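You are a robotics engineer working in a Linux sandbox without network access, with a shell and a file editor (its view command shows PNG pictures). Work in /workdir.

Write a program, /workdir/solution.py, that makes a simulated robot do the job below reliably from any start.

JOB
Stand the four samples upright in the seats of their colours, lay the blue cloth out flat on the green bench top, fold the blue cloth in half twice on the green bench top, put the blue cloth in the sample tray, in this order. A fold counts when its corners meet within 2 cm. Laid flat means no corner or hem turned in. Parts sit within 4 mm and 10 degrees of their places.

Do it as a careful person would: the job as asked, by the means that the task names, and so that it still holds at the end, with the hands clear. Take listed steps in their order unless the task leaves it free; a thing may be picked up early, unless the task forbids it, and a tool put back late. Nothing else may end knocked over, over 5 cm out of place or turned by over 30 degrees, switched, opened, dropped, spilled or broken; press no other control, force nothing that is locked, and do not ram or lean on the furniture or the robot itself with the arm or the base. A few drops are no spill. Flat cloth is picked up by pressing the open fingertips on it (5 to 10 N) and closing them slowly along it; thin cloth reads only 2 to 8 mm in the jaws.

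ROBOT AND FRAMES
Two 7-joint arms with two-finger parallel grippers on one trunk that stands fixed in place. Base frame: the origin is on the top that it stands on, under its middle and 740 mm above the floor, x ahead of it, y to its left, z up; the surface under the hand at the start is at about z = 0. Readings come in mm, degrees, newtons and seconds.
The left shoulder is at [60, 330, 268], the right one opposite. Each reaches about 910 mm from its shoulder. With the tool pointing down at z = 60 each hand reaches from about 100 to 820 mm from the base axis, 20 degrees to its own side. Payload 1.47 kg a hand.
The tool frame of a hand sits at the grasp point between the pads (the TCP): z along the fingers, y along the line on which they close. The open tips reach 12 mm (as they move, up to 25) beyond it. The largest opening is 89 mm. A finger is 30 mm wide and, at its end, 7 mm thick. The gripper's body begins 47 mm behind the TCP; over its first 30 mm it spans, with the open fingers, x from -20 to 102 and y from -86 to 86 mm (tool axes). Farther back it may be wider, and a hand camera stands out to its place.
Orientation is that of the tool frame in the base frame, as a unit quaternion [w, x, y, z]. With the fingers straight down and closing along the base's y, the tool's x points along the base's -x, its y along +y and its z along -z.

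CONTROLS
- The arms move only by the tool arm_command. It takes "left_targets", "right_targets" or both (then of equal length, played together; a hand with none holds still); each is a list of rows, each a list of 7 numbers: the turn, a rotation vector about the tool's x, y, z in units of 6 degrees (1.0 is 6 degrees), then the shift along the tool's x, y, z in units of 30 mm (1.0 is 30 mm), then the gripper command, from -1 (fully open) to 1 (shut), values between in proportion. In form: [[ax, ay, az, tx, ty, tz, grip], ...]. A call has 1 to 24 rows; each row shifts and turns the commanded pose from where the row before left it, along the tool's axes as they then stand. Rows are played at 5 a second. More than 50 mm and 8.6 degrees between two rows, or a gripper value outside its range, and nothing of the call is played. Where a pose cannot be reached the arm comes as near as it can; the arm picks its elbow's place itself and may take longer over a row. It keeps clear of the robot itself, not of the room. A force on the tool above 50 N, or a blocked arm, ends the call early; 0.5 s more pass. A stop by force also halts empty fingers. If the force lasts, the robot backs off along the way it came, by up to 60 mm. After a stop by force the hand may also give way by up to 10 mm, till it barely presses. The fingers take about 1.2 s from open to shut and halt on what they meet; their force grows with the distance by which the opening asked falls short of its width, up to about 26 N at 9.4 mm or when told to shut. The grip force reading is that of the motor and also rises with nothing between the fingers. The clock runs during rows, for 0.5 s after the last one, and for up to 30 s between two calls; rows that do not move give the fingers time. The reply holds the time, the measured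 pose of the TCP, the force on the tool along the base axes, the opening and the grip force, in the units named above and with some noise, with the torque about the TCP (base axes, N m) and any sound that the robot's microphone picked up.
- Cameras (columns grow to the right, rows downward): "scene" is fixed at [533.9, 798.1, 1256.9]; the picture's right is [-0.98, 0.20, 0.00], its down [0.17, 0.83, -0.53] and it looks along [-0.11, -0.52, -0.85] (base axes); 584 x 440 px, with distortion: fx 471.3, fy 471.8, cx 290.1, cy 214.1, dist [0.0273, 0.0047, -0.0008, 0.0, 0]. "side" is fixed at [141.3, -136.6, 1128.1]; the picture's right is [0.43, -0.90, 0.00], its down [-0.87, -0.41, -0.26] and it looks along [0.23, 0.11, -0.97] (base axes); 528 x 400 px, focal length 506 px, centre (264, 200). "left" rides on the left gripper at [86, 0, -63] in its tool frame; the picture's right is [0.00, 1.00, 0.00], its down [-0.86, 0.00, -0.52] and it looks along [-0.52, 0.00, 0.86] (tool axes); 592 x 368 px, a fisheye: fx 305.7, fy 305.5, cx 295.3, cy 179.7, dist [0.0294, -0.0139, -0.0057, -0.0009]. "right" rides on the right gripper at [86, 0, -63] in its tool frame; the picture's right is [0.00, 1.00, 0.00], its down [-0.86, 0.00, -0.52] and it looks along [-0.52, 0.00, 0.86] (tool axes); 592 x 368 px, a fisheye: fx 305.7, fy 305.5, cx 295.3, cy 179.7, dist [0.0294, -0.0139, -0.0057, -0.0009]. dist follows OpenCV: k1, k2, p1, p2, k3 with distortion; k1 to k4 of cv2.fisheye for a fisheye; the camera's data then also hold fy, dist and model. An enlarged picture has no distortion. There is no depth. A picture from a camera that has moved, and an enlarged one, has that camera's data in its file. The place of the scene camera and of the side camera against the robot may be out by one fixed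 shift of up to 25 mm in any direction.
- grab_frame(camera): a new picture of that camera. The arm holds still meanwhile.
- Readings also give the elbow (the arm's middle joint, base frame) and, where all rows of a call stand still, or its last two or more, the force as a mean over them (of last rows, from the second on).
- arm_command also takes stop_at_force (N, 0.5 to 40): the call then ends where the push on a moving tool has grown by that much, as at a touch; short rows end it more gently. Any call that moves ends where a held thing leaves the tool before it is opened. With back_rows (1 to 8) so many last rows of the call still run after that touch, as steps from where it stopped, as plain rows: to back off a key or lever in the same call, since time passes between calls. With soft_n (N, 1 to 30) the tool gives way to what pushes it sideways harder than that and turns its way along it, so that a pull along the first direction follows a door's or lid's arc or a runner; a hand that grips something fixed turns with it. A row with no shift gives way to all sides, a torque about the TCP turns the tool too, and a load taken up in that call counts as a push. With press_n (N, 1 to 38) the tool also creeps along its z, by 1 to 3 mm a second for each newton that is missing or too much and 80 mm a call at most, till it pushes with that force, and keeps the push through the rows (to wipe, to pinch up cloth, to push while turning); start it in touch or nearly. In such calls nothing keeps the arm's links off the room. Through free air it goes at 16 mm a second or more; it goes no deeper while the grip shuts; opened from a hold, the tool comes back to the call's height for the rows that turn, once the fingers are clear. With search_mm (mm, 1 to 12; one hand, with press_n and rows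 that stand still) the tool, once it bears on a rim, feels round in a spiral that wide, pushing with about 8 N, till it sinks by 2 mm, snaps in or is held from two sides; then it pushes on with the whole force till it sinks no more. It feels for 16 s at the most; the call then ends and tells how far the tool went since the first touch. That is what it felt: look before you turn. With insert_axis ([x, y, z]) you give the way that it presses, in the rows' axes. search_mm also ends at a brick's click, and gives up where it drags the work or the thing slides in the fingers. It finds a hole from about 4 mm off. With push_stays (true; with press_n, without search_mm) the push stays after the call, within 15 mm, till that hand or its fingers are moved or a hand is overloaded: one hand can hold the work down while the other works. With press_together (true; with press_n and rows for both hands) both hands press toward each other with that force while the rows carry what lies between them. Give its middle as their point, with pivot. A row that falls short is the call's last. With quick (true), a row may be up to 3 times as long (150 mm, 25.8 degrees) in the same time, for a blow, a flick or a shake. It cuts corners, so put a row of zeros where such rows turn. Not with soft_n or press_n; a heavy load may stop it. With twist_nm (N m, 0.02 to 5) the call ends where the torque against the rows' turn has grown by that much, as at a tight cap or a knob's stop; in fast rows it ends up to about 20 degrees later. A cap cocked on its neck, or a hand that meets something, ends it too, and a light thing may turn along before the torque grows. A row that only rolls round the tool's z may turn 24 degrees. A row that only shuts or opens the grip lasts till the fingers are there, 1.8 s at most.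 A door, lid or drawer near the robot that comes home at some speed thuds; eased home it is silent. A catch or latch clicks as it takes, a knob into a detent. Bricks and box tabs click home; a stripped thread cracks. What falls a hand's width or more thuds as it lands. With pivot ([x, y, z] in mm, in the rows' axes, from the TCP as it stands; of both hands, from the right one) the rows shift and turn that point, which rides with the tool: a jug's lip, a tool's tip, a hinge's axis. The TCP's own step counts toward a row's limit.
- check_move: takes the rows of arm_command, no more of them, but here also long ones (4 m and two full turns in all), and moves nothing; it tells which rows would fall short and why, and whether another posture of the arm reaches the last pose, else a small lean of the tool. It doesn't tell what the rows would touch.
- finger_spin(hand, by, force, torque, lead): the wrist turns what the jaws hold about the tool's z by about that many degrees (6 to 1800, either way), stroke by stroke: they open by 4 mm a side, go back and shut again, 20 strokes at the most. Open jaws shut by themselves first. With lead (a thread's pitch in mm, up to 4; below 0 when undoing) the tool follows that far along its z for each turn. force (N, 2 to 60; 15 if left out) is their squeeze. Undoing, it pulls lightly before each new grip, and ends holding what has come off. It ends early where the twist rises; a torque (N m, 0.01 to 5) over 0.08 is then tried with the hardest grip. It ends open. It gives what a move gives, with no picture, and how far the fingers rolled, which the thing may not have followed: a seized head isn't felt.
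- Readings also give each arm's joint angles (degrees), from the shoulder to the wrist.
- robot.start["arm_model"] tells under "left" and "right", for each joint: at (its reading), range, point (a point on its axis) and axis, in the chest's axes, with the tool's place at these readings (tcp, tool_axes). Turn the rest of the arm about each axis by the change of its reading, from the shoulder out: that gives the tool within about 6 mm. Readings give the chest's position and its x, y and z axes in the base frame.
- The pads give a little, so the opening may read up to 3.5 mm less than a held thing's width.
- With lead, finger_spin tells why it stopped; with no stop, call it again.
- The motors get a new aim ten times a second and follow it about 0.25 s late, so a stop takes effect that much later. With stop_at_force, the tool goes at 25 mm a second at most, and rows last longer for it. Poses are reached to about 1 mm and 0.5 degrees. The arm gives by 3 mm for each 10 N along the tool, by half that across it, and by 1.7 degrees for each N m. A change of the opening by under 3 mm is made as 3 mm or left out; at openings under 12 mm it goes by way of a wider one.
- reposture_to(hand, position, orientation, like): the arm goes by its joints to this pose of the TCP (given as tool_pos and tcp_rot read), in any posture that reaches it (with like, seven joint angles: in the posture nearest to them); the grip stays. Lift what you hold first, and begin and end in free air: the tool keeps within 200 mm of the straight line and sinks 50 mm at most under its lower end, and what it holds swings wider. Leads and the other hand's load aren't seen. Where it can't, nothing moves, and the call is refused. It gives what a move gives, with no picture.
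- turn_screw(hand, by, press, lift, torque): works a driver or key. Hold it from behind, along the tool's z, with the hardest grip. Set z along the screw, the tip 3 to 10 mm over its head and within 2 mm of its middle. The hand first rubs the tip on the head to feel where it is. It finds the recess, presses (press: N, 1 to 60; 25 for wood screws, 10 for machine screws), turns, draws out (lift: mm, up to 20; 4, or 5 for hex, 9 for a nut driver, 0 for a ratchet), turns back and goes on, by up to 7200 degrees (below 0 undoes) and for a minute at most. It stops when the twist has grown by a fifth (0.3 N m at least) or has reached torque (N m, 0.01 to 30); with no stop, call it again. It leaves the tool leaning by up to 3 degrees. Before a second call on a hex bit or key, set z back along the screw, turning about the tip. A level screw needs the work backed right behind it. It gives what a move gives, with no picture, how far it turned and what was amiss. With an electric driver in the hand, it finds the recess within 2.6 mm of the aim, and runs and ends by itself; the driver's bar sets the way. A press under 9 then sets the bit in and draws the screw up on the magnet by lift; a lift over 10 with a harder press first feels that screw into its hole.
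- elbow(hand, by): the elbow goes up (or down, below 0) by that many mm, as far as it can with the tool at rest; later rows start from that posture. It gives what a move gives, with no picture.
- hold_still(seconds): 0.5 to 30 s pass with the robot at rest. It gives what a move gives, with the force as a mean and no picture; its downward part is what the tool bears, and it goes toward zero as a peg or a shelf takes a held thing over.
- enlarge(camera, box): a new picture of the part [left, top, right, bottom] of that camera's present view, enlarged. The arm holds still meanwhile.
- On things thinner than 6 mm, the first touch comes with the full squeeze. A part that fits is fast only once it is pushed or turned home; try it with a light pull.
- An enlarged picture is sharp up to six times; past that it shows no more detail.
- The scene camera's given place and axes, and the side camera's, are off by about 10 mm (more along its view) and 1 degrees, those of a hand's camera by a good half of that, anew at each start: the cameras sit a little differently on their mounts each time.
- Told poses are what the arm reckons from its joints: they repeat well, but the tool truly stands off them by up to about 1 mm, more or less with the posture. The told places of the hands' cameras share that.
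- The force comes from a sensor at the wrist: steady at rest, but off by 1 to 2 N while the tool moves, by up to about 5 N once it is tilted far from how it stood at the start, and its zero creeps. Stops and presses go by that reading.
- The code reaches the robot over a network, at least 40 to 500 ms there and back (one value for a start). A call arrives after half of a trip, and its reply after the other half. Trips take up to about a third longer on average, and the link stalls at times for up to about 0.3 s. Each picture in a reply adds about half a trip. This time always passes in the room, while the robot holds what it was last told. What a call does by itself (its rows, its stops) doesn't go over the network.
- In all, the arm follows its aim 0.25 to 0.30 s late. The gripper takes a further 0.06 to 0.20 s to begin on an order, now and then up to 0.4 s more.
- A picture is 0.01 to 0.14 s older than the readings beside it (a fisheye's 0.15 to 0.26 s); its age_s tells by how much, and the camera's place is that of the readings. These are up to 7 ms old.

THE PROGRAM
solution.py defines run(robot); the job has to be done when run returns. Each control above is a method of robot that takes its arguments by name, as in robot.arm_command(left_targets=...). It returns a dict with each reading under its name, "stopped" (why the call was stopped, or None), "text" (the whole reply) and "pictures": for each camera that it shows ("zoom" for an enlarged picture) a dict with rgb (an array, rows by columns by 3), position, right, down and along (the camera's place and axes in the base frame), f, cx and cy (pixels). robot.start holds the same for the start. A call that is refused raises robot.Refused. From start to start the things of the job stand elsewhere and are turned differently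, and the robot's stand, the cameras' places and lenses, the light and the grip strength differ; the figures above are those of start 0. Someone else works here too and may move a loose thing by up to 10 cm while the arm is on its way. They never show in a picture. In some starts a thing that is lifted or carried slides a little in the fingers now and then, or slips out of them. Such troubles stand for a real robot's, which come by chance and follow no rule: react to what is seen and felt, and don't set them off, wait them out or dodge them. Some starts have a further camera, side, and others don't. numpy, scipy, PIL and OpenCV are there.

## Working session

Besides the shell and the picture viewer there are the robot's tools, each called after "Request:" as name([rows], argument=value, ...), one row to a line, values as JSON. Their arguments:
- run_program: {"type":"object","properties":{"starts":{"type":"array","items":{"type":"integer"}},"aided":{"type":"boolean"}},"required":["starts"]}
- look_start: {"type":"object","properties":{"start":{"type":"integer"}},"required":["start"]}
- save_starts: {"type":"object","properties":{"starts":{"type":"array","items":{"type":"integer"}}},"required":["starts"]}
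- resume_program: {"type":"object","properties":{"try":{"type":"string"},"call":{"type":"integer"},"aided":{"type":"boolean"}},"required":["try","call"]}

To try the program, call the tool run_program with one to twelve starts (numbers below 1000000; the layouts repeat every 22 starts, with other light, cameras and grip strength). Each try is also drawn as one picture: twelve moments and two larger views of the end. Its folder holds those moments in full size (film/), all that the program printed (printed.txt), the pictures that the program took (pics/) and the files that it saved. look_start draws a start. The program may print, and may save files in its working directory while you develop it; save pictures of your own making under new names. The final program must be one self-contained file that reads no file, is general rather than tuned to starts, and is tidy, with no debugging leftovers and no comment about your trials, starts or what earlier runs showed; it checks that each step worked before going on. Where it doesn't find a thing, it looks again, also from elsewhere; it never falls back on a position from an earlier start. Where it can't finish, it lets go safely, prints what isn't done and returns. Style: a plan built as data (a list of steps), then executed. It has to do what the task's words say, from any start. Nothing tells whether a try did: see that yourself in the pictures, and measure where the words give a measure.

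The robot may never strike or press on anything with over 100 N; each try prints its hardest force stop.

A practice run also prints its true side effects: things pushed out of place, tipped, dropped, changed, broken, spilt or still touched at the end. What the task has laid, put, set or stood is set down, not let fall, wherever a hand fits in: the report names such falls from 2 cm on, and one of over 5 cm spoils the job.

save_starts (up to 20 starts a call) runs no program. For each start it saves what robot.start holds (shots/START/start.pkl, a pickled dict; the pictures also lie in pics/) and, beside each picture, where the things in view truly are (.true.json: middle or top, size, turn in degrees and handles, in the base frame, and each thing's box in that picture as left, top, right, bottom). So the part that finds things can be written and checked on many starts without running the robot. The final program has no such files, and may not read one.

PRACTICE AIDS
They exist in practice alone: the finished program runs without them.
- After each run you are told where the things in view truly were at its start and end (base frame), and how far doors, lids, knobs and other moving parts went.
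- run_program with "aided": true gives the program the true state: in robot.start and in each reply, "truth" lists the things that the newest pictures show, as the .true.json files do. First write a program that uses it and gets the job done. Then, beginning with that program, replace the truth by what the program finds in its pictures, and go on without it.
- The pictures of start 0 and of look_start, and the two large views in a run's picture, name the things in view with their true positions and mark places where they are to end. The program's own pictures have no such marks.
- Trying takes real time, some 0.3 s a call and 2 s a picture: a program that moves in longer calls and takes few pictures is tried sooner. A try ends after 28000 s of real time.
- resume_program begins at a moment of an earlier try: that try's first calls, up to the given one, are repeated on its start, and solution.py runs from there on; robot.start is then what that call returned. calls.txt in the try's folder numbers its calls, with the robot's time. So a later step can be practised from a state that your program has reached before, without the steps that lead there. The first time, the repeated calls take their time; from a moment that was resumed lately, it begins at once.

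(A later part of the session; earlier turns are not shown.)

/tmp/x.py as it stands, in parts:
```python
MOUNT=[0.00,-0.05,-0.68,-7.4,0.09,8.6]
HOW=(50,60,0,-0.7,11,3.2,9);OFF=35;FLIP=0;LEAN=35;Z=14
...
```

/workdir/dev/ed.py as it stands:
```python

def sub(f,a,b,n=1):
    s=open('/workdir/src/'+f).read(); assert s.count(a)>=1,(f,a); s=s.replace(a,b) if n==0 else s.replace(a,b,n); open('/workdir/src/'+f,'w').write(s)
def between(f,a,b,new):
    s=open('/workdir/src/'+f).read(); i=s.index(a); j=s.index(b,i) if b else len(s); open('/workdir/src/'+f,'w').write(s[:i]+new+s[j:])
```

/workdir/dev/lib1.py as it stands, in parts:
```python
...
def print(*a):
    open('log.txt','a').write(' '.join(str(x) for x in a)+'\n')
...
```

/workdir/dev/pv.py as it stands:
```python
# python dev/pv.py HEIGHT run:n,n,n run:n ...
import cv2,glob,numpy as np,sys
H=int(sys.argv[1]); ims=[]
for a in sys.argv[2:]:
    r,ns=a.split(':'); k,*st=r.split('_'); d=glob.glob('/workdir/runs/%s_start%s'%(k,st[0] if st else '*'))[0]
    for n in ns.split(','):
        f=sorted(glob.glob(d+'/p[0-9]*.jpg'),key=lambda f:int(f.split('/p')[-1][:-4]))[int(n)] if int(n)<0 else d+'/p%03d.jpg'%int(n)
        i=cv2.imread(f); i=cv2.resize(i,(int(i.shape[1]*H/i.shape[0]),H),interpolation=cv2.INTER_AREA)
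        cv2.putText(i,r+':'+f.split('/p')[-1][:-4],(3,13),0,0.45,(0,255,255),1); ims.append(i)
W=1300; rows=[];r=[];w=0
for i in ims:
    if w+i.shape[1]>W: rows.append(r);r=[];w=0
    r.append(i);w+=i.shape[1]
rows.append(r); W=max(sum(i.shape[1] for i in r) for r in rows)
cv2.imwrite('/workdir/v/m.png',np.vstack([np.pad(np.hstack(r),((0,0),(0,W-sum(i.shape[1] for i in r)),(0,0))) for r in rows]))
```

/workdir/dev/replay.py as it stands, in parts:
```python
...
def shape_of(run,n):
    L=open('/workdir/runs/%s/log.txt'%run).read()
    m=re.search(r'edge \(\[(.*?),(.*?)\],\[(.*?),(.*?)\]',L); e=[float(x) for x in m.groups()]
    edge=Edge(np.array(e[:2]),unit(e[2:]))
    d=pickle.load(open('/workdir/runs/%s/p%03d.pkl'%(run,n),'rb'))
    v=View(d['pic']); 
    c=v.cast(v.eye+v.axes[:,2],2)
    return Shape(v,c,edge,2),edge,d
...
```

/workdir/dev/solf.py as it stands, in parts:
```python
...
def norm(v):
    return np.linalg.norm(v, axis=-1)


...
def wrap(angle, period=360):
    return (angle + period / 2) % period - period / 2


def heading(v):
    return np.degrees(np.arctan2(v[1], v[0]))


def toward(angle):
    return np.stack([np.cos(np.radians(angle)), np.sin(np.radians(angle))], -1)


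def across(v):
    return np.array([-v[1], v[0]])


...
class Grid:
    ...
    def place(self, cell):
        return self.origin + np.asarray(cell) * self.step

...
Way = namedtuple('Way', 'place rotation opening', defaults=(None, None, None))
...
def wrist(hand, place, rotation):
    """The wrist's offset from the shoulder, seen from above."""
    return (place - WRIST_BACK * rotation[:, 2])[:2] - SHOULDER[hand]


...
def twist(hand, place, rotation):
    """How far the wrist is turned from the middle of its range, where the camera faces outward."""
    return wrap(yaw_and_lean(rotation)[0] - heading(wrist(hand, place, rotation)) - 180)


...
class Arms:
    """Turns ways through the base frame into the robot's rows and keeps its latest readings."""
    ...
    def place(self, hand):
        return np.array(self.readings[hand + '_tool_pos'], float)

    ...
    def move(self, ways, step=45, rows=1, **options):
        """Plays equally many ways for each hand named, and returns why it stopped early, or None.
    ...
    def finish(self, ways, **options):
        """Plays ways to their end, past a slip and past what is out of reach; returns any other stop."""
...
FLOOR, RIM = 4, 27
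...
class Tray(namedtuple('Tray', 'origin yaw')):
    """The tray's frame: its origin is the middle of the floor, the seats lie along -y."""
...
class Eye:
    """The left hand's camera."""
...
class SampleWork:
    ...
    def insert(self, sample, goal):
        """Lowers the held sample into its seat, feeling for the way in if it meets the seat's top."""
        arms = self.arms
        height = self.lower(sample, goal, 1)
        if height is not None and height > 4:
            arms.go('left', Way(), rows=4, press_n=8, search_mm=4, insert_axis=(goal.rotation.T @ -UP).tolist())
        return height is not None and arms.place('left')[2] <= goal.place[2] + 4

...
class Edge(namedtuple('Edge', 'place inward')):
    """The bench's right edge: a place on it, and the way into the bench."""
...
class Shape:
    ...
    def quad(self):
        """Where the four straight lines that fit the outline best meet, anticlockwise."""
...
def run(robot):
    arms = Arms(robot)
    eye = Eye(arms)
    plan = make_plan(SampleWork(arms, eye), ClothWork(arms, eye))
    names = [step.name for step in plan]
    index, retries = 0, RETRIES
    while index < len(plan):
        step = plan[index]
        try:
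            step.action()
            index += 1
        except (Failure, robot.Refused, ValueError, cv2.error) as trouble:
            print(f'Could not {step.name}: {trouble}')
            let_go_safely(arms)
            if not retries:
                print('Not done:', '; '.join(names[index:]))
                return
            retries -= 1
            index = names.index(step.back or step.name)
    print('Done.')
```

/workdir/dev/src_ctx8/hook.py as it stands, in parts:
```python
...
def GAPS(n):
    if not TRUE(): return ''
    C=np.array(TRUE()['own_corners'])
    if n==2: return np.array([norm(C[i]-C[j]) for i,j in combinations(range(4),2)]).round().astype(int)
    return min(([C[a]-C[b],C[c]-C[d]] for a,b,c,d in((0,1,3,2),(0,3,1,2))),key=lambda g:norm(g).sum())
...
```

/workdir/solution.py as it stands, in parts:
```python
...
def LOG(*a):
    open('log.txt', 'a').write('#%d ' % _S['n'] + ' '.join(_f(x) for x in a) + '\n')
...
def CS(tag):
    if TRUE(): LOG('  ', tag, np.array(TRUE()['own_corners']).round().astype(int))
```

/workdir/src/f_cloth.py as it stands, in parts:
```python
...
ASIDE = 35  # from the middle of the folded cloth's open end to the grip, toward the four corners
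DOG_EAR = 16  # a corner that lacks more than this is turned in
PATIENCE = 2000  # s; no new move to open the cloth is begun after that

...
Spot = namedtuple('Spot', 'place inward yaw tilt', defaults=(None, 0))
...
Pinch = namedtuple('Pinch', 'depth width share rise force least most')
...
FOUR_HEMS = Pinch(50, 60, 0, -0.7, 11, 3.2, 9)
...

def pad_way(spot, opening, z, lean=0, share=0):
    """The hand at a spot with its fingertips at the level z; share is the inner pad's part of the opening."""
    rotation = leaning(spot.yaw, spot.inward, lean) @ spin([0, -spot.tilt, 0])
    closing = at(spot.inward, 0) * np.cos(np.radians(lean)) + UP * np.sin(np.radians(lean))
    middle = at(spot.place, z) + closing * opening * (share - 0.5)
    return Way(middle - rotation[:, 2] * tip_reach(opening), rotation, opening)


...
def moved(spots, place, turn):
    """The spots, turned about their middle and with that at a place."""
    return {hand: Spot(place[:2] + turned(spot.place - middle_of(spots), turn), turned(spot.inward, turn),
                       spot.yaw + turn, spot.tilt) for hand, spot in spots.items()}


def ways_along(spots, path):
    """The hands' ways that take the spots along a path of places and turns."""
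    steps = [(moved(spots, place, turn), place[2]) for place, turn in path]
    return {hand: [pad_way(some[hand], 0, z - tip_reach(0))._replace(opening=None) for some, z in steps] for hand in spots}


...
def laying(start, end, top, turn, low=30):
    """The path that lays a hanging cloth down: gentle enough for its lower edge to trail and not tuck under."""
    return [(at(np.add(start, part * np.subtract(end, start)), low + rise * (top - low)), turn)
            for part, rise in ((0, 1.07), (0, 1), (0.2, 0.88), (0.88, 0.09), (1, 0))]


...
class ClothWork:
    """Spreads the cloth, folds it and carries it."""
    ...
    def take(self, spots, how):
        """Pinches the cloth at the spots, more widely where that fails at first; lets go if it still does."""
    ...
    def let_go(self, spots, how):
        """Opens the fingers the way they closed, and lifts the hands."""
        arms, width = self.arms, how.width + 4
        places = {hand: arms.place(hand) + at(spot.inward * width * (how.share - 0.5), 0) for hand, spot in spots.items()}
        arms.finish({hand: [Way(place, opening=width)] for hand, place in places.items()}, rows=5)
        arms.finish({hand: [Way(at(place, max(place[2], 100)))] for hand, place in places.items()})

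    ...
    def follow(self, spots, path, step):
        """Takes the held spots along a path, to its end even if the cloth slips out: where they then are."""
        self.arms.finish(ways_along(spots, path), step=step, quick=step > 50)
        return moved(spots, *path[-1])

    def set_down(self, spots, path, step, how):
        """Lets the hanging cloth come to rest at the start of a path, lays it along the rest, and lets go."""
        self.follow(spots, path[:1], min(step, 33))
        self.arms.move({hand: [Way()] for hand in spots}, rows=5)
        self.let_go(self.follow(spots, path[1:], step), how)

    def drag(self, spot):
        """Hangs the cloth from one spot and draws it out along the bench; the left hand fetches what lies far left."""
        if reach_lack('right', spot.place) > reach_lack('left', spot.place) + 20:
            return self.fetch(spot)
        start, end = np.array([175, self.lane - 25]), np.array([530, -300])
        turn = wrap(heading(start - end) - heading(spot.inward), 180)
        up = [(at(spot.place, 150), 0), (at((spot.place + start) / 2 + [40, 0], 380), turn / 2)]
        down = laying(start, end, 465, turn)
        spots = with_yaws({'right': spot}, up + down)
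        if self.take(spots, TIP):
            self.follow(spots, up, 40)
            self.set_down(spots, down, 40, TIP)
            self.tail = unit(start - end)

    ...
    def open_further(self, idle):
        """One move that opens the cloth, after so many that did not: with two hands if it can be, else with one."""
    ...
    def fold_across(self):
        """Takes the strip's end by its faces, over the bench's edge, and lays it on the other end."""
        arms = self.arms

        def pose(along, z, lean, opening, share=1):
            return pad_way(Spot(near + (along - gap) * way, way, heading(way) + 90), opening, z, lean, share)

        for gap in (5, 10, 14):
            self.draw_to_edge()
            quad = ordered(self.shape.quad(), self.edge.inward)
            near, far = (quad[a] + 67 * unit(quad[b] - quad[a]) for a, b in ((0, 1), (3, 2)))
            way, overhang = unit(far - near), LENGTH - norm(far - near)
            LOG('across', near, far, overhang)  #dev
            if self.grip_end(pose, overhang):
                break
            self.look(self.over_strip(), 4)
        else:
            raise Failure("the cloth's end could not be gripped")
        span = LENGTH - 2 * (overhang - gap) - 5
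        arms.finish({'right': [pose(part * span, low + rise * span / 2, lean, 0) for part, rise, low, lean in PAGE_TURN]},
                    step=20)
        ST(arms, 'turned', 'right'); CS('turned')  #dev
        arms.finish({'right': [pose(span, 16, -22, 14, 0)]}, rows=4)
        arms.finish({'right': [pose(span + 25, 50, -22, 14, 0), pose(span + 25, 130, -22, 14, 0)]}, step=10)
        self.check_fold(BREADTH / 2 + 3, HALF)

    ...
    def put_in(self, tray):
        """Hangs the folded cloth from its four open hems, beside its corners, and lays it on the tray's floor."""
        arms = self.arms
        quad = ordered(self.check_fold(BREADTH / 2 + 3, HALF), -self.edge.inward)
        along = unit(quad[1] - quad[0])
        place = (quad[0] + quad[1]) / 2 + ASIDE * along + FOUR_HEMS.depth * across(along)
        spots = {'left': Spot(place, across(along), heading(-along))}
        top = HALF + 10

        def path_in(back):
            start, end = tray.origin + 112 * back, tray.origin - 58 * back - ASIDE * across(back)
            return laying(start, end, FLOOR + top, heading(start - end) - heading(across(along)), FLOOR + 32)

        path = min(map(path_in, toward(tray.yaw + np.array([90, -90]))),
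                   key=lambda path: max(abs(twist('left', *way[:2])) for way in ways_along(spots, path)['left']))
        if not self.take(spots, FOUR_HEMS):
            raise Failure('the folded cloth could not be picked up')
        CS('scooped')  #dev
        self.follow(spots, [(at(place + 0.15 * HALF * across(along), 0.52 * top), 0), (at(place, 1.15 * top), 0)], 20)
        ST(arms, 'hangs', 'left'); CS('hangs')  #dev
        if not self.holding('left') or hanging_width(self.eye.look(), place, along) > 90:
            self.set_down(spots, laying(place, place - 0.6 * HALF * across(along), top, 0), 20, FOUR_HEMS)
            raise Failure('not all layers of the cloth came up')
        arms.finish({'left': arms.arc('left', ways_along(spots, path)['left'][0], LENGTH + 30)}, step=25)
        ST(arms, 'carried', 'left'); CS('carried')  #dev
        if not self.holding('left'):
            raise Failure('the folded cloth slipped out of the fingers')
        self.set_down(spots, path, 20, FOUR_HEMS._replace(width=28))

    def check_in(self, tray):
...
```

View /workdir/v/m.png

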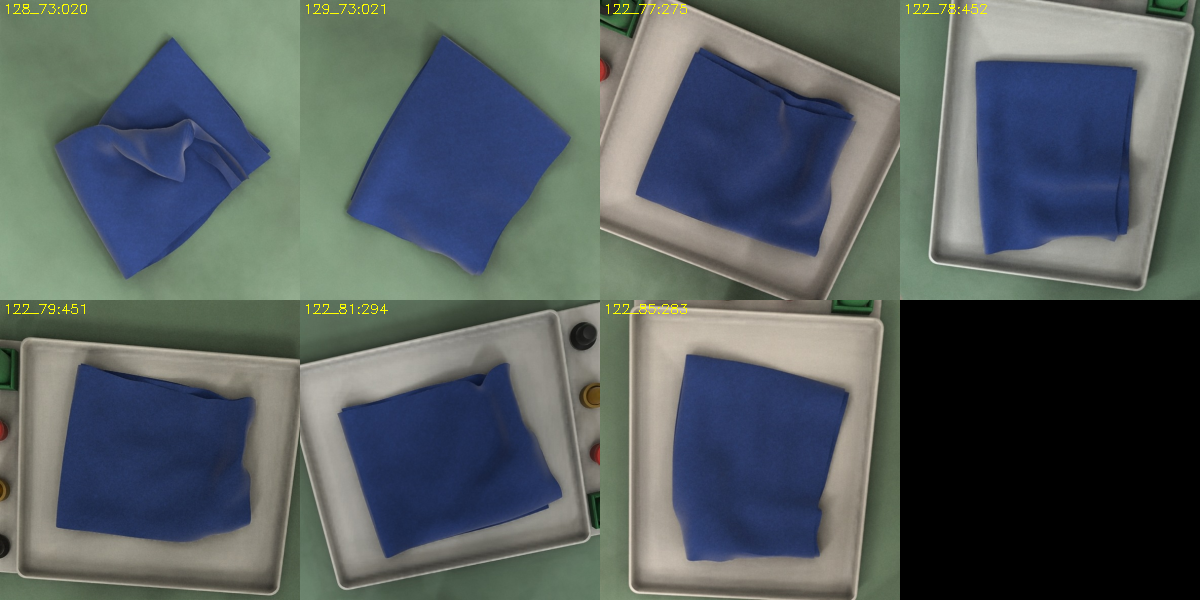

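```bash
cd /workdir; sed -n 1,45p src/c_tray.py | cut -c1-170; ls shots | tr '\n' ' '; grep -h survey runs/12[27]_*/log.txt | cut -c1-200 | head -20; cat dev/e58.py
```

```text
# ---------------------------------------------------------------- the tray and its samples

def lathe(*profile):
    """A round body from (height, radius) pairs, as a list of level outlines."""
    return [at(radius * toward(np.arange(0, 360, 10)), z) for z, radius in profile]


def block(half, rounding, *heights):
    round_ = toward(np.arange(5, 360, 10))
    return [at(np.sign(round_) * (half - rounding) + rounding * round_, z) for z in heights]


FLOOR, RIM = 4, 27
LIFT = 48
TRAY_OUTLINE = np.array([[-116, -196], [116, -196], [116, 136], [-116, 136]])

# colour; sample and seat as outlines; the seat's place in the tray's frame;
# the width and the fingertips' height at the grip; the turn after which the sample looks the same
Sample = namedtuple('Sample', 'name colour body seat_colour seat place width grip_height period')
SAMPLES = [
    Sample('handle', 'green',
           block(13.25, 8, 4) + block(13.5, 8, 18, 34) + block(12.75, 8, 48) + lathe((48, 10), (54.5, 10)),
           'deep green', block(18, 0.5, 4, 17), (-87, -160), 27, 30, 90),
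    Sample('ferrule', 'brass', lathe((9, 5.5), (15, 7), (27, 6.75), (39, 5.5), (47, 4.7)),
           'brass', lathe((4, 12), (18, 12)), (29, -160), 14, 24, 0),
    Sample('runner', 'red', lathe((4, 9.5), (7, 9.5), (10, 8.25), (24, 8.25), (29, 12.75), (34.5, 12.75)),
           'red', lathe((4, 4.75), (25, 4.75)), (-29, -160), 25, 24, 0),
    Sample('end cap', 'black', lathe((4, 13), (6.5, 13), (12, 10), (22.5, 7.8), (27.5, 4.2)),
           'black', lathe((4, 3.25), (15, 3.25)), (87, -160), 17, 15, 0),
]


class Tray(namedtuple('Tray', 'origin yaw')):
    """The tray's frame: its origin is the middle of the floor, the seats lie along -y."""

    def to_base(self, points):
        return self.origin + turned(points, self.yaw)

    def to_tray(self, points):
        return turned(np.asarray(points)[..., :2] - self.origin, -self.yaw)

    def rim(self, margin=0):
        return at(self.to_base(np.array([[-1, -1], [1, -1], [1, 1], [-1, 1]]) * [116 + margin, 136 + margin]), RIM)
0 1 10 11 12 13 14 15 16 17 18 19 2 20 21 22 23 24 25 26 27 28 29 3 30 31 32 33 34 35 36 37 38 39 4 5 6 7 8 9 #14 survey 23 [0.30,0.09,-0.04,-1.88,-0.14,0.54] ([340,503],274) {handle:[374,456] ferrule:[267,544] runner:[279,455] end cap:[363,545]} {handle:275 ferrule:273 runner:273 end cap:273}
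#97 survey 15 [0.26,0.03,-0.02,-1.44,-0.63,1.24] ([340,505],274) {end cap:[225,443]} {end cap:273}
#127 survey 15 [0.38,-0.01,-0.00,-1.15,0.05,1.45] ([337,506],273) {end cap:[219,442]} {end cap:273}
#149 survey 15 [0.39,0.03,0.04,-1.53,0.24,1.40] ([336,506],273) {end cap:[219,442]} {end cap:273}
#171 survey 15 [0.35,0.06,-0.01,-1.66,0.11,1.23] ([336,506],273) {end cap:[219,442]} {end cap:273}
#204 survey 15 [0.38,0.07,-0.04,-1.87,0.21,1.35] ([336,506],273) {end cap:[219,442]} {end cap:273}
#226 survey 15 [0.30,-0.00,-0.01,-1.18,-0.32,1.33] ([336,507],273) {end cap:[219,443]} {end cap:273}
#249 survey 15 [0.27,0.11,-0.10,-1.78,-0.75,1.38] ([337,506],273) {end cap:[219,442]} {end cap:273}
#271 survey 15 [0.31,0.01,-0.03,-1.42,-0.14,1.24] ([336,506],273) {end cap:[219,442]} {end cap:273}
#14 survey 24 [-0.62,0.18,-0.10,-0.05,1.19,1.89] ([267,434],185) {handle:[219,400] ferrule:[305,508] runner:[216,495] end cap:[309,413]} {handle:187 ferrule:183 runner:183 end cap:183}
#14 survey 24 [0.12,0.00,-0.03,-3.1,1.82,2.9] ([165,589],150) {handle:[107,587] ferrule:[239,627] runner:[159,667] end cap:[188,547]} {handle:151 ferrule:150 runner:150 end cap:150}
#14 survey 24 [0.31,0.46,0.14,-1.03,-1.82,-0.91] ([337,524],211) {handle:[310,473] ferrule:[339,607] runner:[265,557] end cap:[384,524]} {handle:213 ferrule:210 runner:210 end cap:210}
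#14 survey 24 [-0.02,-0.09,0.12,1.09,-1.38,6.1] ([302,572],23.3) {handle:[335,619] ferrule:[287,489] runner:[369,530] end cap:[255,579]} {handle:26.6 ferrule:24 runner:24 end cap:24}
#14 survey 24 [-0.07,-0.46,0.16,0.47,1.14,4.2] ([308,437],34.8) {handle:[332,490] ferrule:[311,353] runner:[382,409] end cap:[261,435]} {handle:37.4 ferrule:36 runner:36 end cap:36}
#14 survey 23 [0.57,0.33,-0.26,-4.8,0.05,5.2] ([216,615],352) {handle:[269,638] ferrule:[160,552] runner:[251,544] end cap:[179,646]} {handle:355 ferrule:351 runner:351 end cap:351}
#14 survey 24 [-0.19,-0.44,-0.11,-2.7,-7.1,-7.2] ([244,571],140) {handle:[187,580] ferrule:[323,595] runner:[252,649] end cap:[259,526]} {handle:140 ferrule:141 runner:141 end cap:141}
#14 survey 24 [-0.02,-0.10,-0.05,4.7,-4.8,-0.47] ([135,643],107) {handle:[91.6,682] ferrule:[215,620] runner:[184,705] end cap:[122,598]} {handle:106 ferrule:108 runner:108 end cap:108}
#14 survey 24 [0.16,0.57,-0.23,4.2,-5.0,8.9] ([373,458],284) {handle:[414,417] ferrule:[294,485] runner:[321,399] end cap:[387,503]} {handle:286 ferrule:285 runner:285 end cap:285}
#14 survey 24 [-0.03,0.26,-0.18,-0.30,4.5,-11.8] ([344,411],284) {handle:[385,370] ferrule:[264,437] runner:[292,351] end cap:[358,456]} {handle:286 ferrule:285 runner:285 end cap:285}
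#50 survey 24 [-0.16,0.32,-0.23,-0.65,3.9,-12.2] ([342,409],284) {handle:[385,370] ferrule:[263,436] runner:[290,350] end cap:[357,454]} {handle:287 ferrule:285 runner:285 end cap:285}
def trial(robot):
    global FOUR_HEMS, ASIDE
    arms = Arms(robot); eye = Eye(arms); cw=ClothWork(arms,eye); cw.lane=120
    eye.mount=np.array(MOUNT); cw.edge=Edge(np.array([400.,-430]),np.array([0,1.]))
    FOUR_HEMS=Pinch(*HOW); ASIDE=OFF
    tray=Tray(np.array([188.,602]),355)
    cw.put_in(tray); CS('laid')
    try: cw.check_in(tray)
    except Failure as e: LOG(e)
    q=cw.shape.quad(); LOG('in tray',tray.to_tray(q),tray.to_tray(q.mean(0)))
```

```bash
cd /workdir; cat > /tmp/e2.py <<'E'
exec(open('dev/ed.py').read())
F='f_cloth.py'
sub(F,"""

def pad_way(""","""
# How the fingers leave the cloth in the tray: how far on, how high and how open they are. Leaning, they draw its ruck out.
WITHDRAWAL = ((0, 14, 0), (0, 14, 16), (30, 44, 16), (40, 120, 16))
WITHDRAWAL_LEAN = 20


def pad_way(""")
between(F,"        def path_in(back):","        if not self.take(spots, FOUR_HEMS):",'''        def way_in(back):
            """The path on which the cloth trails toward one of the tray's ends, and the hand's ways off it."""
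            start, end = tray.origin + 112 * back, tray.origin - 50 * back - ASIDE * across(back)
            path = laying(start, end, FLOOR + top, heading(start - end) - heading(across(along)), FLOOR + 32)
            spot = moved(spots, *path[-1])['left']
            return path, [pad_way(spot._replace(place=spot.place - on * spot.inward), opening, FLOOR + z, WITHDRAWAL_LEAN, 1)
                          for on, z, opening in WITHDRAWAL]

        def strain(choice):
            ways = ways_along(spots, choice[0])['left'] + choice[1]
            most = max(abs(twist('left', *way[:2])) for way in ways)
            return 3 * max(0, most - 145) + 0.1 * most + max(0, 270 - norm(wrist('left', *ways[-1][:2])))

        path, (down, opened, *away) = min(map(way_in, toward(tray.yaw + np.array([90, -90]))), key=strain)
''')
sub(F,"""        self.set_down(spots, path, 20, FOUR_HEMS._replace(width=28))
""","""        self.lay_along(spots, path[:-1], 20)
        arms.finish({'left': [down]}, step=20)
        CS('down')  #dev
        arms.finish({'left': [opened]}, rows=4)
        arms.finish({'left': away}, step=10)
        LOG('left it', arms.readings['left_joint angles'])  #dev
""")
between(F,"    def set_down(self, spots","    def drag(",'''    def lay_along(self, spots, path, step):
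        """Lets the hanging cloth come to rest at the start of a path, and lays it along the rest: where the spots then are."""
        self.follow(spots, path[:1], min(step, 33))
        self.arms.move({hand: [Way()] for hand in spots}, rows=5)
        return self.follow(spots, path[1:], step)

    def set_down(self, spots, path, step, how):
        self.let_go(self.lay_along(spots, path, step), how)

''')
E
python /tmp/e2.py; sh dev/x.sh e58.py 102_start73 "HOW=(50,60,0,-0.7,11,3.2,9);OFF=35"; sh build.sh final; cp solution.py dev/solf.py; python - <<'E'
import sys; sys.path.insert(0,'/workdir/dev')
from solf import *
T=[((340,503),274),((267,434),185),((165,589),150),((337,524),211),((302,572),23),((308,437),35),((216,615),352),((244,571),140),((135,643),107),((373,458),284),((344,411),284),((188,602),355)]
along=np.array([-1.,0]); spots={'left':Spot(np.array([438,-107.]),across(along),heading(-along))}
for o,y in T:
  tray=Tray(np.array(o,float),y); out=[]
  for back in toward(tray.yaw + np.array([90, -90])):
    start, end = tray.origin + 112 * back, tray.origin - 50 * back - ASIDE * across(back)
    path = laying(start, end, 209, heading(start - end) - heading(across(along)), FLOOR + 32)
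    spot = moved(spots, *path[-1])['left']
    W=ways_along(spots,path)['left']+[pad_way(spot._replace(place=spot.place - on * spot.inward), opening, FLOOR + z, 20, 1) for on, z, opening in WITHDRAWAL]
    most=max(abs(twist('left', *way[:2])) for way in W); r=[norm(wrist('left', *w[:2])) for w in W]
    out.append((round(most),round(r[0]),round(r[-1]),round(3*max(0,most-145)+.1*most+max(0,270-r[-1]))))
  print(o,y,out)
E
sh dev/x.sh e58.py 102_start73 "HOW=(50,60,0,-0.7,11,3.2,9);OFF=35"
```

```text
(340, 503) 274 [(115, 431, 150, 132), (77, 236, 511, 8)]
(267, 434) 185 [(169, 217, 301, 90), (30, 292, 290, 3)]
(165, 589) 150 [(90, 169, 460, 9), (83, 391, 107, 172)]
(337, 524) 211 [(179, 349, 339, 118), (33, 364, 426, 3)]
(302, 572) 23 [(25, 398, 381, 2), (177, 318, 395, 113)]
(308, 437) 35 [(47, 271, 397, 5), (172, 313, 235, 133)]
(216, 615) 352 [(62, 431, 220, 56), (133, 224, 480, 13)]
(244, 571) 140 [(98, 191, 481, 10), (80, 415, 139, 139)]
(135, 643) 107 [(57, 282, 477, 6), (170, 391, 216, 147)]
(373, 458) 284 [(84, 449, 163, 116), (90, 228, 519, 9)]
(344, 411) 284 [(79, 407, 133, 145), (99, 183, 473, 10)]
(188, 602) 355 [(63, 408, 198, 78), (134, 199, 457, 13)]
```

Request:
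resume_program(try="102_start73", call=230, aided=true)

```text
start 73: the program ran to its end; ended at 543 s after 29 calls; force stops 0; side effects: none; picture: runs/130_start73/film.png
truly, at the start (base frame, mm): green handle middle [239.0, 626.0, 30.0], turned -5.0 degrees; red runner middle [226.0, 532.0, 20.0], turned -5.0 degrees; brass ferrule middle [136.0, 535.0, 27.0], turned -5.0 degrees; black end cap middle [149.0, 629.0, 16.0], turned -5.0 degrees; blue cloth middle [164.0, -154.0, 19.0], its own corners [[159.0, -167.0, 1.0], [194.0, -268.0, 13.0], [179.0, -233.0, 1.0], [24.0, -58.0, 1.0]], 29% lying open; green bench top top [345.0, 195.0, 0.0], turned -90.0 degrees; sample tray top [187.0, 601.0, 4.0], turned -5.0 degrees; sample tray middle [184.0, 571.0, 14.0], turned -5.0 degrees
truly, at the end (base frame, mm): green handle middle [86.0, 450.0, 31.0], turned -9.0 degrees; red runner middle [144.0, 445.0, 21.0], turned -4.0 degrees; brass ferrule middle [201.0, 440.0, 28.0], turned -5.0 degrees; black end cap middle [260.0, 434.0, 17.0], turned -4.0 degrees; blue cloth middle [166.0, 652.0, 12.0], its own corners [[85.0, 725.0, 5.0], [100.0, 737.0, 5.0], [82.0, 681.0, 22.0], [82.0, 694.0, 21.0]], 23% lying open; green bench top top [345.0, 195.0, 0.0], turned -90.0 degrees; sample tray top [187.0, 601.0, 4.0], turned -5.0 degrees; sample tray middle [184.0, 571.0, 14.0], turned -5.0 degrees
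```

```bash
cd /workdir; d=$(ls -d runs/* | sort -V | tail -1); echo $d; cut -c1-200 $d/log.txt; python dev/pv.py 300 130_73:-1
```

```text
runs/130_start73
#5 look 0.26 (((396,-60,1),(397,-66,2),(396,-56,1),(400,-61,11)),0.27,16.0)
#5 FOLD [-1.54,3.7,-3.6,4.6] 1.84 [1.19,1.21,1.19,2.2] 0 [6,4,11,10,11,12]
#11 pinched t500 ([441,-104,28],[0,4,17],5.9)
#11    scooped [[400,-94,1],[402,-93,4],[403,-94,16],[407,-96,21]]
#12   short 12 left [438,-104,236,-1.51] [16,26,41,90,-18,72,-121]
#12 hangs t503 ([435,-105,225],[0,0,0],5.9)
#12    hangs [[393,-101,196],[394,-98,200],[395,-96,212],[400,-96,216]]
#14 width 50.8
#17 carried t520 ([178,490,221],[0,0,0],5.0)
#17    carried [[137,490,188],[134,491,199],[138,492,207],[139,493,211]]
#21    down [[117,651,9],[114,656,19],[116,660,27],[118,663,30]]
#23 left it (-78.4,2.8,-1.00,125,6.5,71.1,104)
#23    laid [[85,719,5],[97,726,5],[117,697,145],[118,698,145]]
#29 look 0.23 (((85,725,5),(100,737,5),(82,681,22),(82,694,21)),0.23,47.0)
#29 TRAY [1.74,2.2,-7.1,-27.2] 17.9 [0.92,3.5,29.7,1.51] 415 [115,158] [19,47,35,61,49,13]
#29 the cloth is not in the tray
#29 in tray [[-111,113],[-83.6,-52.7],[75.4,-29.0],[32.5,164]] [-21.6,48.7]
#29 END real 313
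```

View /workdir/v/m.png

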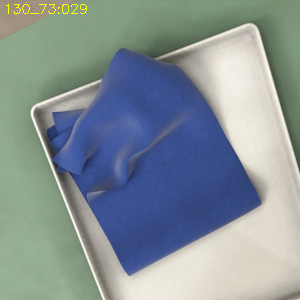

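```bash
cd /workdir; python - <<'E'
exec(open('dev/ed.py').read())
F='f_cloth.py'
sub(F,"((0, 14, 0), (0, 14, 16), (30, 44, 16), (40, 120, 16))","((0, 12, 0), (0, 12, 22), (18, 18, 22), (24, 22, 44), (48, 50, 44), (52, 120, 44))")
sub(F,"WITHDRAWAL_LEAN = 20","WITHDRAWAL_LEAN = 26")
sub(F,"""        arms.finish({'left': away}, step=10)
""","""        for way in away:  #dev
            CS('away'); arms.finish({'left': [way]}, step=8, rows=3)  #dev
        away = []  #dev
        arms.finish({'left': away}, step=8, rows=3)
""")
E
cat > dev/e61.py <<'E'
def trial(robot):
    global FOUR_HEMS, ASIDE
    arms = Arms(robot); eye = Eye(arms); cw=ClothWork(arms,eye); cw.lane=120
    eye.mount=np.array(MOUNT); cw.edge=Edge(np.array([400.,-430]),np.array([0,1.]))
    FOUR_HEMS=Pinch(*HOW); ASIDE=OFF
    tray=Tray(np.array([188.,602]),355)
    cw.check_fold=lambda *a: np.array([[553.,-58],[395,-56],[392,-254],[549,-257]])
    global hanging_width
    hanging_width=lambda *a: 0
    eye.look=lambda: None
    cw.put_in(tray); CS('laid'); LOG(GAPS(2))
E
sh dev/x.sh e61.py 102_start73 "HOW=(50,60,0,-0.7,11,3.2,9);OFF=35"
```

```text
(no output)
```

Request:
resume_program(try="102_start73", call=230, aided=true)

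```text
start 73: the program ran to its end; ended at 528 s after 19 calls; force stops 0; side effects: none; picture: runs/131_start73/film.png
truly, at the start (base frame, mm): green handle middle [239.0, 626.0, 30.0], turned -5.0 degrees; red runner middle [226.0, 532.0, 20.0], turned -5.0 degrees; brass ferrule middle [136.0, 535.0, 27.0], turned -5.0 degrees; black end cap middle [149.0, 629.0, 16.0], turned -5.0 degrees; blue cloth middle [164.0, -154.0, 19.0], its own corners [[159.0, -167.0, 1.0], [194.0, -268.0, 13.0], [179.0, -233.0, 1.0], [24.0, -58.0, 1.0]], 29% lying open; green bench top top [345.0, 195.0, 0.0], turned -90.0 degrees; sample tray top [187.0, 601.0, 4.0], turned -5.0 degrees; sample tray middle [184.0, 571.0, 14.0], turned -5.0 degrees
truly, at the end (base frame, mm): green handle middle [86.0, 450.0, 31.0], turned -9.0 degrees; red runner middle [144.0, 445.0, 21.0], turned -4.0 degrees; brass ferrule middle [201.0, 440.0, 28.0], turned -5.0 degrees; black end cap middle [260.0, 434.0, 17.0], turned -4.0 degrees; blue cloth middle [196.0, 608.0, 11.0], its own corners [[113.0, 652.0, 5.0], [112.0, 662.0, 10.0], [110.0, 677.0, 6.0], [115.0, 679.0, 8.0]], 24% lying open; green bench top top [345.0, 195.0, 0.0], turned -90.0 degrees; sample tray top [187.0, 601.0, 4.0], turned -5.0 degrees; sample tray middle [184.0, 571.0, 14.0], turned -5.0 degrees
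```

```bash
cd /workdir; d=$(ls -d runs/* | sort -V | tail -1); echo $d; cut -c1-200 $d/log.txt; ls $d/film | tr '\n' ' '
```

```text
runs/131_start73
#6 pinched t494 ([442,-108,28],[0,4,17],6.9)
#6    scooped [[401,-98,1],[401,-98,5],[401,-94,12],[406,-96,16]]
#7   short 12 left [438,-107,236,-0.73] [17,26,41,89,-18,72,-120]
#7 hangs t497 ([434,-106,225],[0,0,0],5.3)
#7    hangs [[393,-103,195],[393,-101,201],[392,-98,208],[397,-98,211]]
#10 carried t512 ([178,491,221],[0,0,0],4.3)
#10    carried [[140,486,188],[136,485,202],[135,490,207],[139,492,211]]
#14    down [[119,652,8],[114,655,20],[114,659,24],[117,663,27]]
#15    away [[117,651,5],[116,656,16],[115,659,21],[119,661,24]]
#16    away [[114,652,5],[112,662,12],[110,670,38],[115,670,39]]
#17    away [[114,652,5],[112,662,12],[111,669,33],[115,671,36]]
#18    away [[113,652,5],[112,662,10],[110,677,6],[115,679,8]]
#19 left it (-77.1,7.6,-3.2,119,7.6,78.4,104)
#19    laid [[113,652,5],[112,662,10],[110,677,6],[115,679,8]]
#19 [11,25,27,16,17,6]
#19 END real 281
00_481s.png 01_481s.png 02_481s.png 03_508s.png 04_508s.png 05_508s.png 06_508s.png 07_508s.png 08_508s.png 09_528s.png 10_528s.png 11_528s.png 
```

```bash
cd /workdir; for s in 77 78 79 80 81 84 85; do echo "== $s"; grep -E -B1 "FOLD|TRAY" runs/122_start$s/log.txt | grep -E "look 0.2[2-9]" | cut -c1-120 | tail -3; done; for i in 53 54 55 56 57; do echo e$i; grep -E "HOW|OFF|def trial|#" dev/e$i.py | head -3 | cut -c1-160; done
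```

```text
== 77
#243 look 0.26 (((394,-108,1),(390,-110,1),(391,-109,3),(395,-112,5)),0.27,13.0)
#253 look 0.26 (((394,-108,1),(390,-110,1),(391,-109,3),(395,-112,5)),0.27,13.0)
#275 look 0.23 (((356,366,5),(360,366,7),(357,358,7),(353,352,15)),0.24,28.0)
== 78
#420 look 0.26 (((392,-11,9),(398,-12,17),(395,-11,1),(390,-18,8)),0.26,17.0)
#430 look 0.26 (((392,-11,9),(398,-12,17),(395,-11,1),(390,-18,8)),0.26,17.0)
#452 look 0.24 (((201,480,5),(188,474,12),(209,482,5),(205,483,7)),0.25,27.0)
== 79
#419 look 0.26 (((385,-64,8),(407,-80,1),(391,-59,8),(387,-60,7)),0.27,18.0)
#429 look 0.26 (((385,-64,8),(407,-80,1),(391,-59,8),(387,-60,7)),0.27,18.0)
#451 look 0.23 (((450,487,5),(437,504,8),(450,485,13),(450,486,7)),0.24,33.0)
== 80
#729 look 0.26 (((392,-64,13),(386,-60,2),(385,-61,1),(382,-63,1)),0.26,26.0)
#739 look 0.26 (((392,-64,13),(386,-60,2),(385,-61,1),(382,-63,1)),0.26,26.0)
#761 look 0.24 (((372,550,42),(406,522,13),(410,525,14),(405,532,5)),0.24,43.0)
== 81
#262 look 0.26 (((381,-113,3),(384,-116,1),(382,-108,4),(381,-112,4)),0.26,18.0)
#272 look 0.26 (((381,-113,3),(384,-116,1),(382,-108,4),(381,-112,4)),0.26,18.0)
#294 look 0.24 (((413,414,5),(408,413,7),(419,410,9),(417,417,6)),0.25,26.0)
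== 84
#254 look 0.27 (((398,-57,1),(391,-62,1),(392,-46,1),(396,-57,12)),0.26,19.0)
#264 look 0.27 (((398,-57,1),(391,-62,1),(392,-46,1),(396,-57,12)),0.26,19.0)
#286 look 0.24 (((260,732,26),(271,740,16),(282,521,5),(281,521,27)),0.24,61.0)
== 85
#251 look 0.26 (((399,-60,1),(393,-61,1),(390,-50,1),(398,-57,4)),0.25,20.0)
#261 look 0.26 (((399,-60,1),(393,-61,1),(390,-50,1),(398,-57,4)),0.25,20.0)
#283 look 0.23 (((233,462,6),(232,470,11),(241,453,5),(236,457,6)),0.24,34.0)
e53
def trial(robot):
e54
def trial(robot):
e55
def trial(robot):
e56
def trial(robot):
    FOUR_HEMS=Pinch(*HOW)
e57
def trial(robot):
    how=Pinch(*HOW)
    along=unit(quad[1]-quad[0]); inward=across(along); hem=(quad[0]+quad[1])/2+OFF*along
```

```bash
cd /workdir; for r in 113 114 115 116 117 118 119 120 121 123 124 125 126; do echo "== $r"; grep -hE "down|laid|pat|hangs \[|pinched t" runs/${r}_start73/log.txt | cut -c1-130; done
```

```text
== 113
#10 pinched t496 ([477,-87,29],[-1,3,12],6.3)
#11    hangs [[493,32,44],[472,-45,168],[412,-60,225],[414,-113,235]]
#19    laid [[226,632,7],[174,633,5],[126,707,5],[127,703,10]]
== 114
#5 pinched t490 ([475,-104,27],[0,2,10],11.6)
#6 hangs [[414,-102,195],[400,-92,207],[405,-81,201],[422,-88,236]] 3d 44 2d 23 0.07 236
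#11 laid [[341,-141,18],[322,-151,12],[325,-174,5],[335,-179,1]] 3d 42 2d 38 0.24 32.0
== 115
#5 pinched t491 ([440,-103,26],[0,1,8],5.9)
#6 hangs [[395,-97,203],[397,-97,205],[396,-97,218],[402,-98,222]] 3d 20 2d 7 0.07 237
#11 laid [[359,83,1],[359,82,2],[361,88,2],[364,89,12]] 3d 13 2d 9 0.24 25.0
== 116
#5 pinched t490 ([438,-158,26],[-2,1,10],8.2)
#6 hangs [[322,-100,1],[405,-89,153],[404,-84,148],[411,-77,172]] 3d 194 2d 92 0.16 184
#11 laid [[284,-92,1],[341,13,2],[318,38,1],[312,66,8]] 3d 161 2d 160 0.24 48.0
== 117
#6 pinched t494 ([433,-103,26],[1,1,8],6.9)
#9 hangs [[364,-15,307],[365,-13,311],[363,-11,318],[391,-18,348]] 3d 49 2d 29 0.08 348
#14 laid [[367,82,1],[366,80,2],[368,87,1],[390,82,33]] 3d 39 2d 24 0.23 33.0
== 118
#6 pinched t494 ([434,-107,28],[0,3,15],4.3)
#9 hangs [[370,-18,309],[369,-17,308],[374,-7,308],[372,-16,326]] 3d 20 2d 12 0.09 340
== 119
#11 pinched t499 ([442,-101,27],[0,3,11],5.9)
#14    hangs [[394,-100,201],[395,-98,205],[395,-98,215],[399,-98,220]]
#22    laid [[249,504,5],[253,510,6],[246,498,5],[242,499,7]]
<run_path>.Failure: the cloth has not stayed folded
== 120
#11 pinched t499 ([442,-101,27],[1,2,12],6.3)
#14    hangs [[399,-101,201],[399,-96,206],[402,-97,215],[423,-107,243]]
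#22    laid [[260,516,5],[262,495,5],[257,491,7],[235,478,38]]
== 121
#11 pinched t499 ([441,-85,27],[0,2,9],11.6)
#14    hangs [[398,-68,1],[396,-71,1],[345,-62,1],[414,-101,232]]
#22    laid [[246,667,5],[323,706,26],[225,668,8],[240,496,24]]
== 123
#6 pinched t494 ([432,-103,26],[0,2,8],12.5)
#7 hangs [[396,-102,202],[396,-100,206],[393,-94,215],[419,-106,244]] 3d 48 2d 29 0.07 244
#10 down [[342,-5,4],[342,-4,8],[339,4,17],[366,-5,46]] 3d 48 2d 28 0.22 46.0
#12 laid [[335,15,1],[336,15,2],[336,29,10],[364,30,35]] 3d 47 2d 33 0.25 35.0
#18 pat [[335,25,1],[335,27,1],[335,44,3],[347,47,20]] 3d 31 2d 25 0.26 20.0
== 124
#6 prepat [[396,-60,1],[398,-66,2],[396,-56,2],[401,-62,10]] 3d 11 2d 10 0.27 15.0
#11 pinched t503 ([441,-107,28],[0,4,17],6.9)
#12 hangs [[396,-99,193],[398,-98,198],[397,-98,210],[401,-98,216]] 3d 24 2d 5 0.08 230
#15 down [[347,-3,1],[348,-1,5],[347,-1,17],[351,-1,23]] 3d 22 2d 4 0.22 38.0
#17 laid [[344,-1,1],[341,11,6],[343,19,1],[346,24,6]] 3d 26 2d 25 0.24 23.0
#22 pat [[336,12,1],[338,16,1],[340,32,1],[343,32,3]] 3d 21 2d 21 0.25 19.0
== 125
#6 pinched t494 ([419,-108,28],[1,3,18],5.6)
#7 hangs [[395,-104,197],[397,-104,202],[391,-103,211],[399,-104,216]] 3d 19 2d 8 0.08 230
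#10 down [[345,-6,4],[346,-5,9],[340,-7,18],[348,-5,23]] 3d 19 2d 8 0.20 38.0
#12 laid [[341,13,1],[341,13,3],[337,13,1],[341,22,1]] 3d 10 2d 10 0.22 31.0
#17 pat [[339,19,1],[338,20,1],[334,35,1],[337,34,2]] 3d 17 2d 17 0.23 30.0
== 126
#6 pinched t494 ([452,-108,28],[0,5,21],7.9)
#7 hangs [[395,-95,191],[398,-89,195],[402,-87,207],[408,-86,214]] 3d 28 2d 16 0.07 224
#10 down [[347,8,1],[347,9,4],[350,12,15],[356,15,22]] 3d 24 2d 11 0.22 34.0
#12 laid [[343,14,1],[341,15,3],[344,26,2],[348,28,7]] 3d 16 2d 15 0.24 23.0
#17 pat [[345,18,1],[342,19,1],[342,37,1],[344,34,10]] 3d 19 2d 19 0.25 20.0
```

```bash
cd /workdir; python - <<'E'
exec(open('dev/ed.py').read())
F='f_cloth.py'
sub(F,"((0, 12, 0), (0, 12, 22), (18, 18, 22), (24, 22, 44), (48, 50, 44), (52, 120, 44))","((0, 12, 0), (0, 12, 28), (20, 20, 28), (26, 24, 44), (50, 50, 44), (54, 120, 44))")
sub(F,"WITHDRAWAL_LEAN = 26","WITHDRAWAL_LEAN = 24")
sub(F,"""        for way in away:  #dev
            CS('away'); arms.finish({'left': [way]}, step=8, rows=3)  #dev
        away = []  #dev
""","")
sub(F,"(overhang - gap) - 5","(overhang - gap) - 10")
sub(F,"PATIENCE = 2000","PATIENCE = 1250")
sub('g_plan.py',"            if not retries:","            if not retries or arms.readings['t'] > PATIENCE:")
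E
sh build.sh; python -m pyflakes solution.py 2>/dev/null | head; python - <<'E'
import sys; sys.path.insert(0,'/workdir/dev')
import subprocess; subprocess.run('sh build.sh final; cp solution.py dev/solf.py; sh build.sh',shell=True)
from replay import *
sh,edge,d=shape_of('127_start86',374)
class A: pass
cw=ClothWork(A(),None); cw.shape=sh; cw.edge=edge; cw.lane=120; cw.tail=np.array([1.,0])
def take(spots,how): print({h:(s.place.round(),round(heading(s.inward)),round(wrap(s.yaw))) for h,s in spots.items()}); return False
cw.take=take
print(sh.quad().round()); 
for i in (0,1,3): cw.tail=np.array([1.,0]); cw.open_further(i)
E
```

```text
[[ 183.  161.]
 [ 188. -175.]
 [ 485. -157.]
 [ 468.  186.]]
{'left': (array([217., 107.]), -1, -91), 'right': (array([ 212., -121.]), -1, -91)}
{'left': (array([438., 124.]), -177, -87), 'right': (array([449., -99.]), -177, -87)}
{'right': (array([ 434., -107.]), 141, -129)}
```

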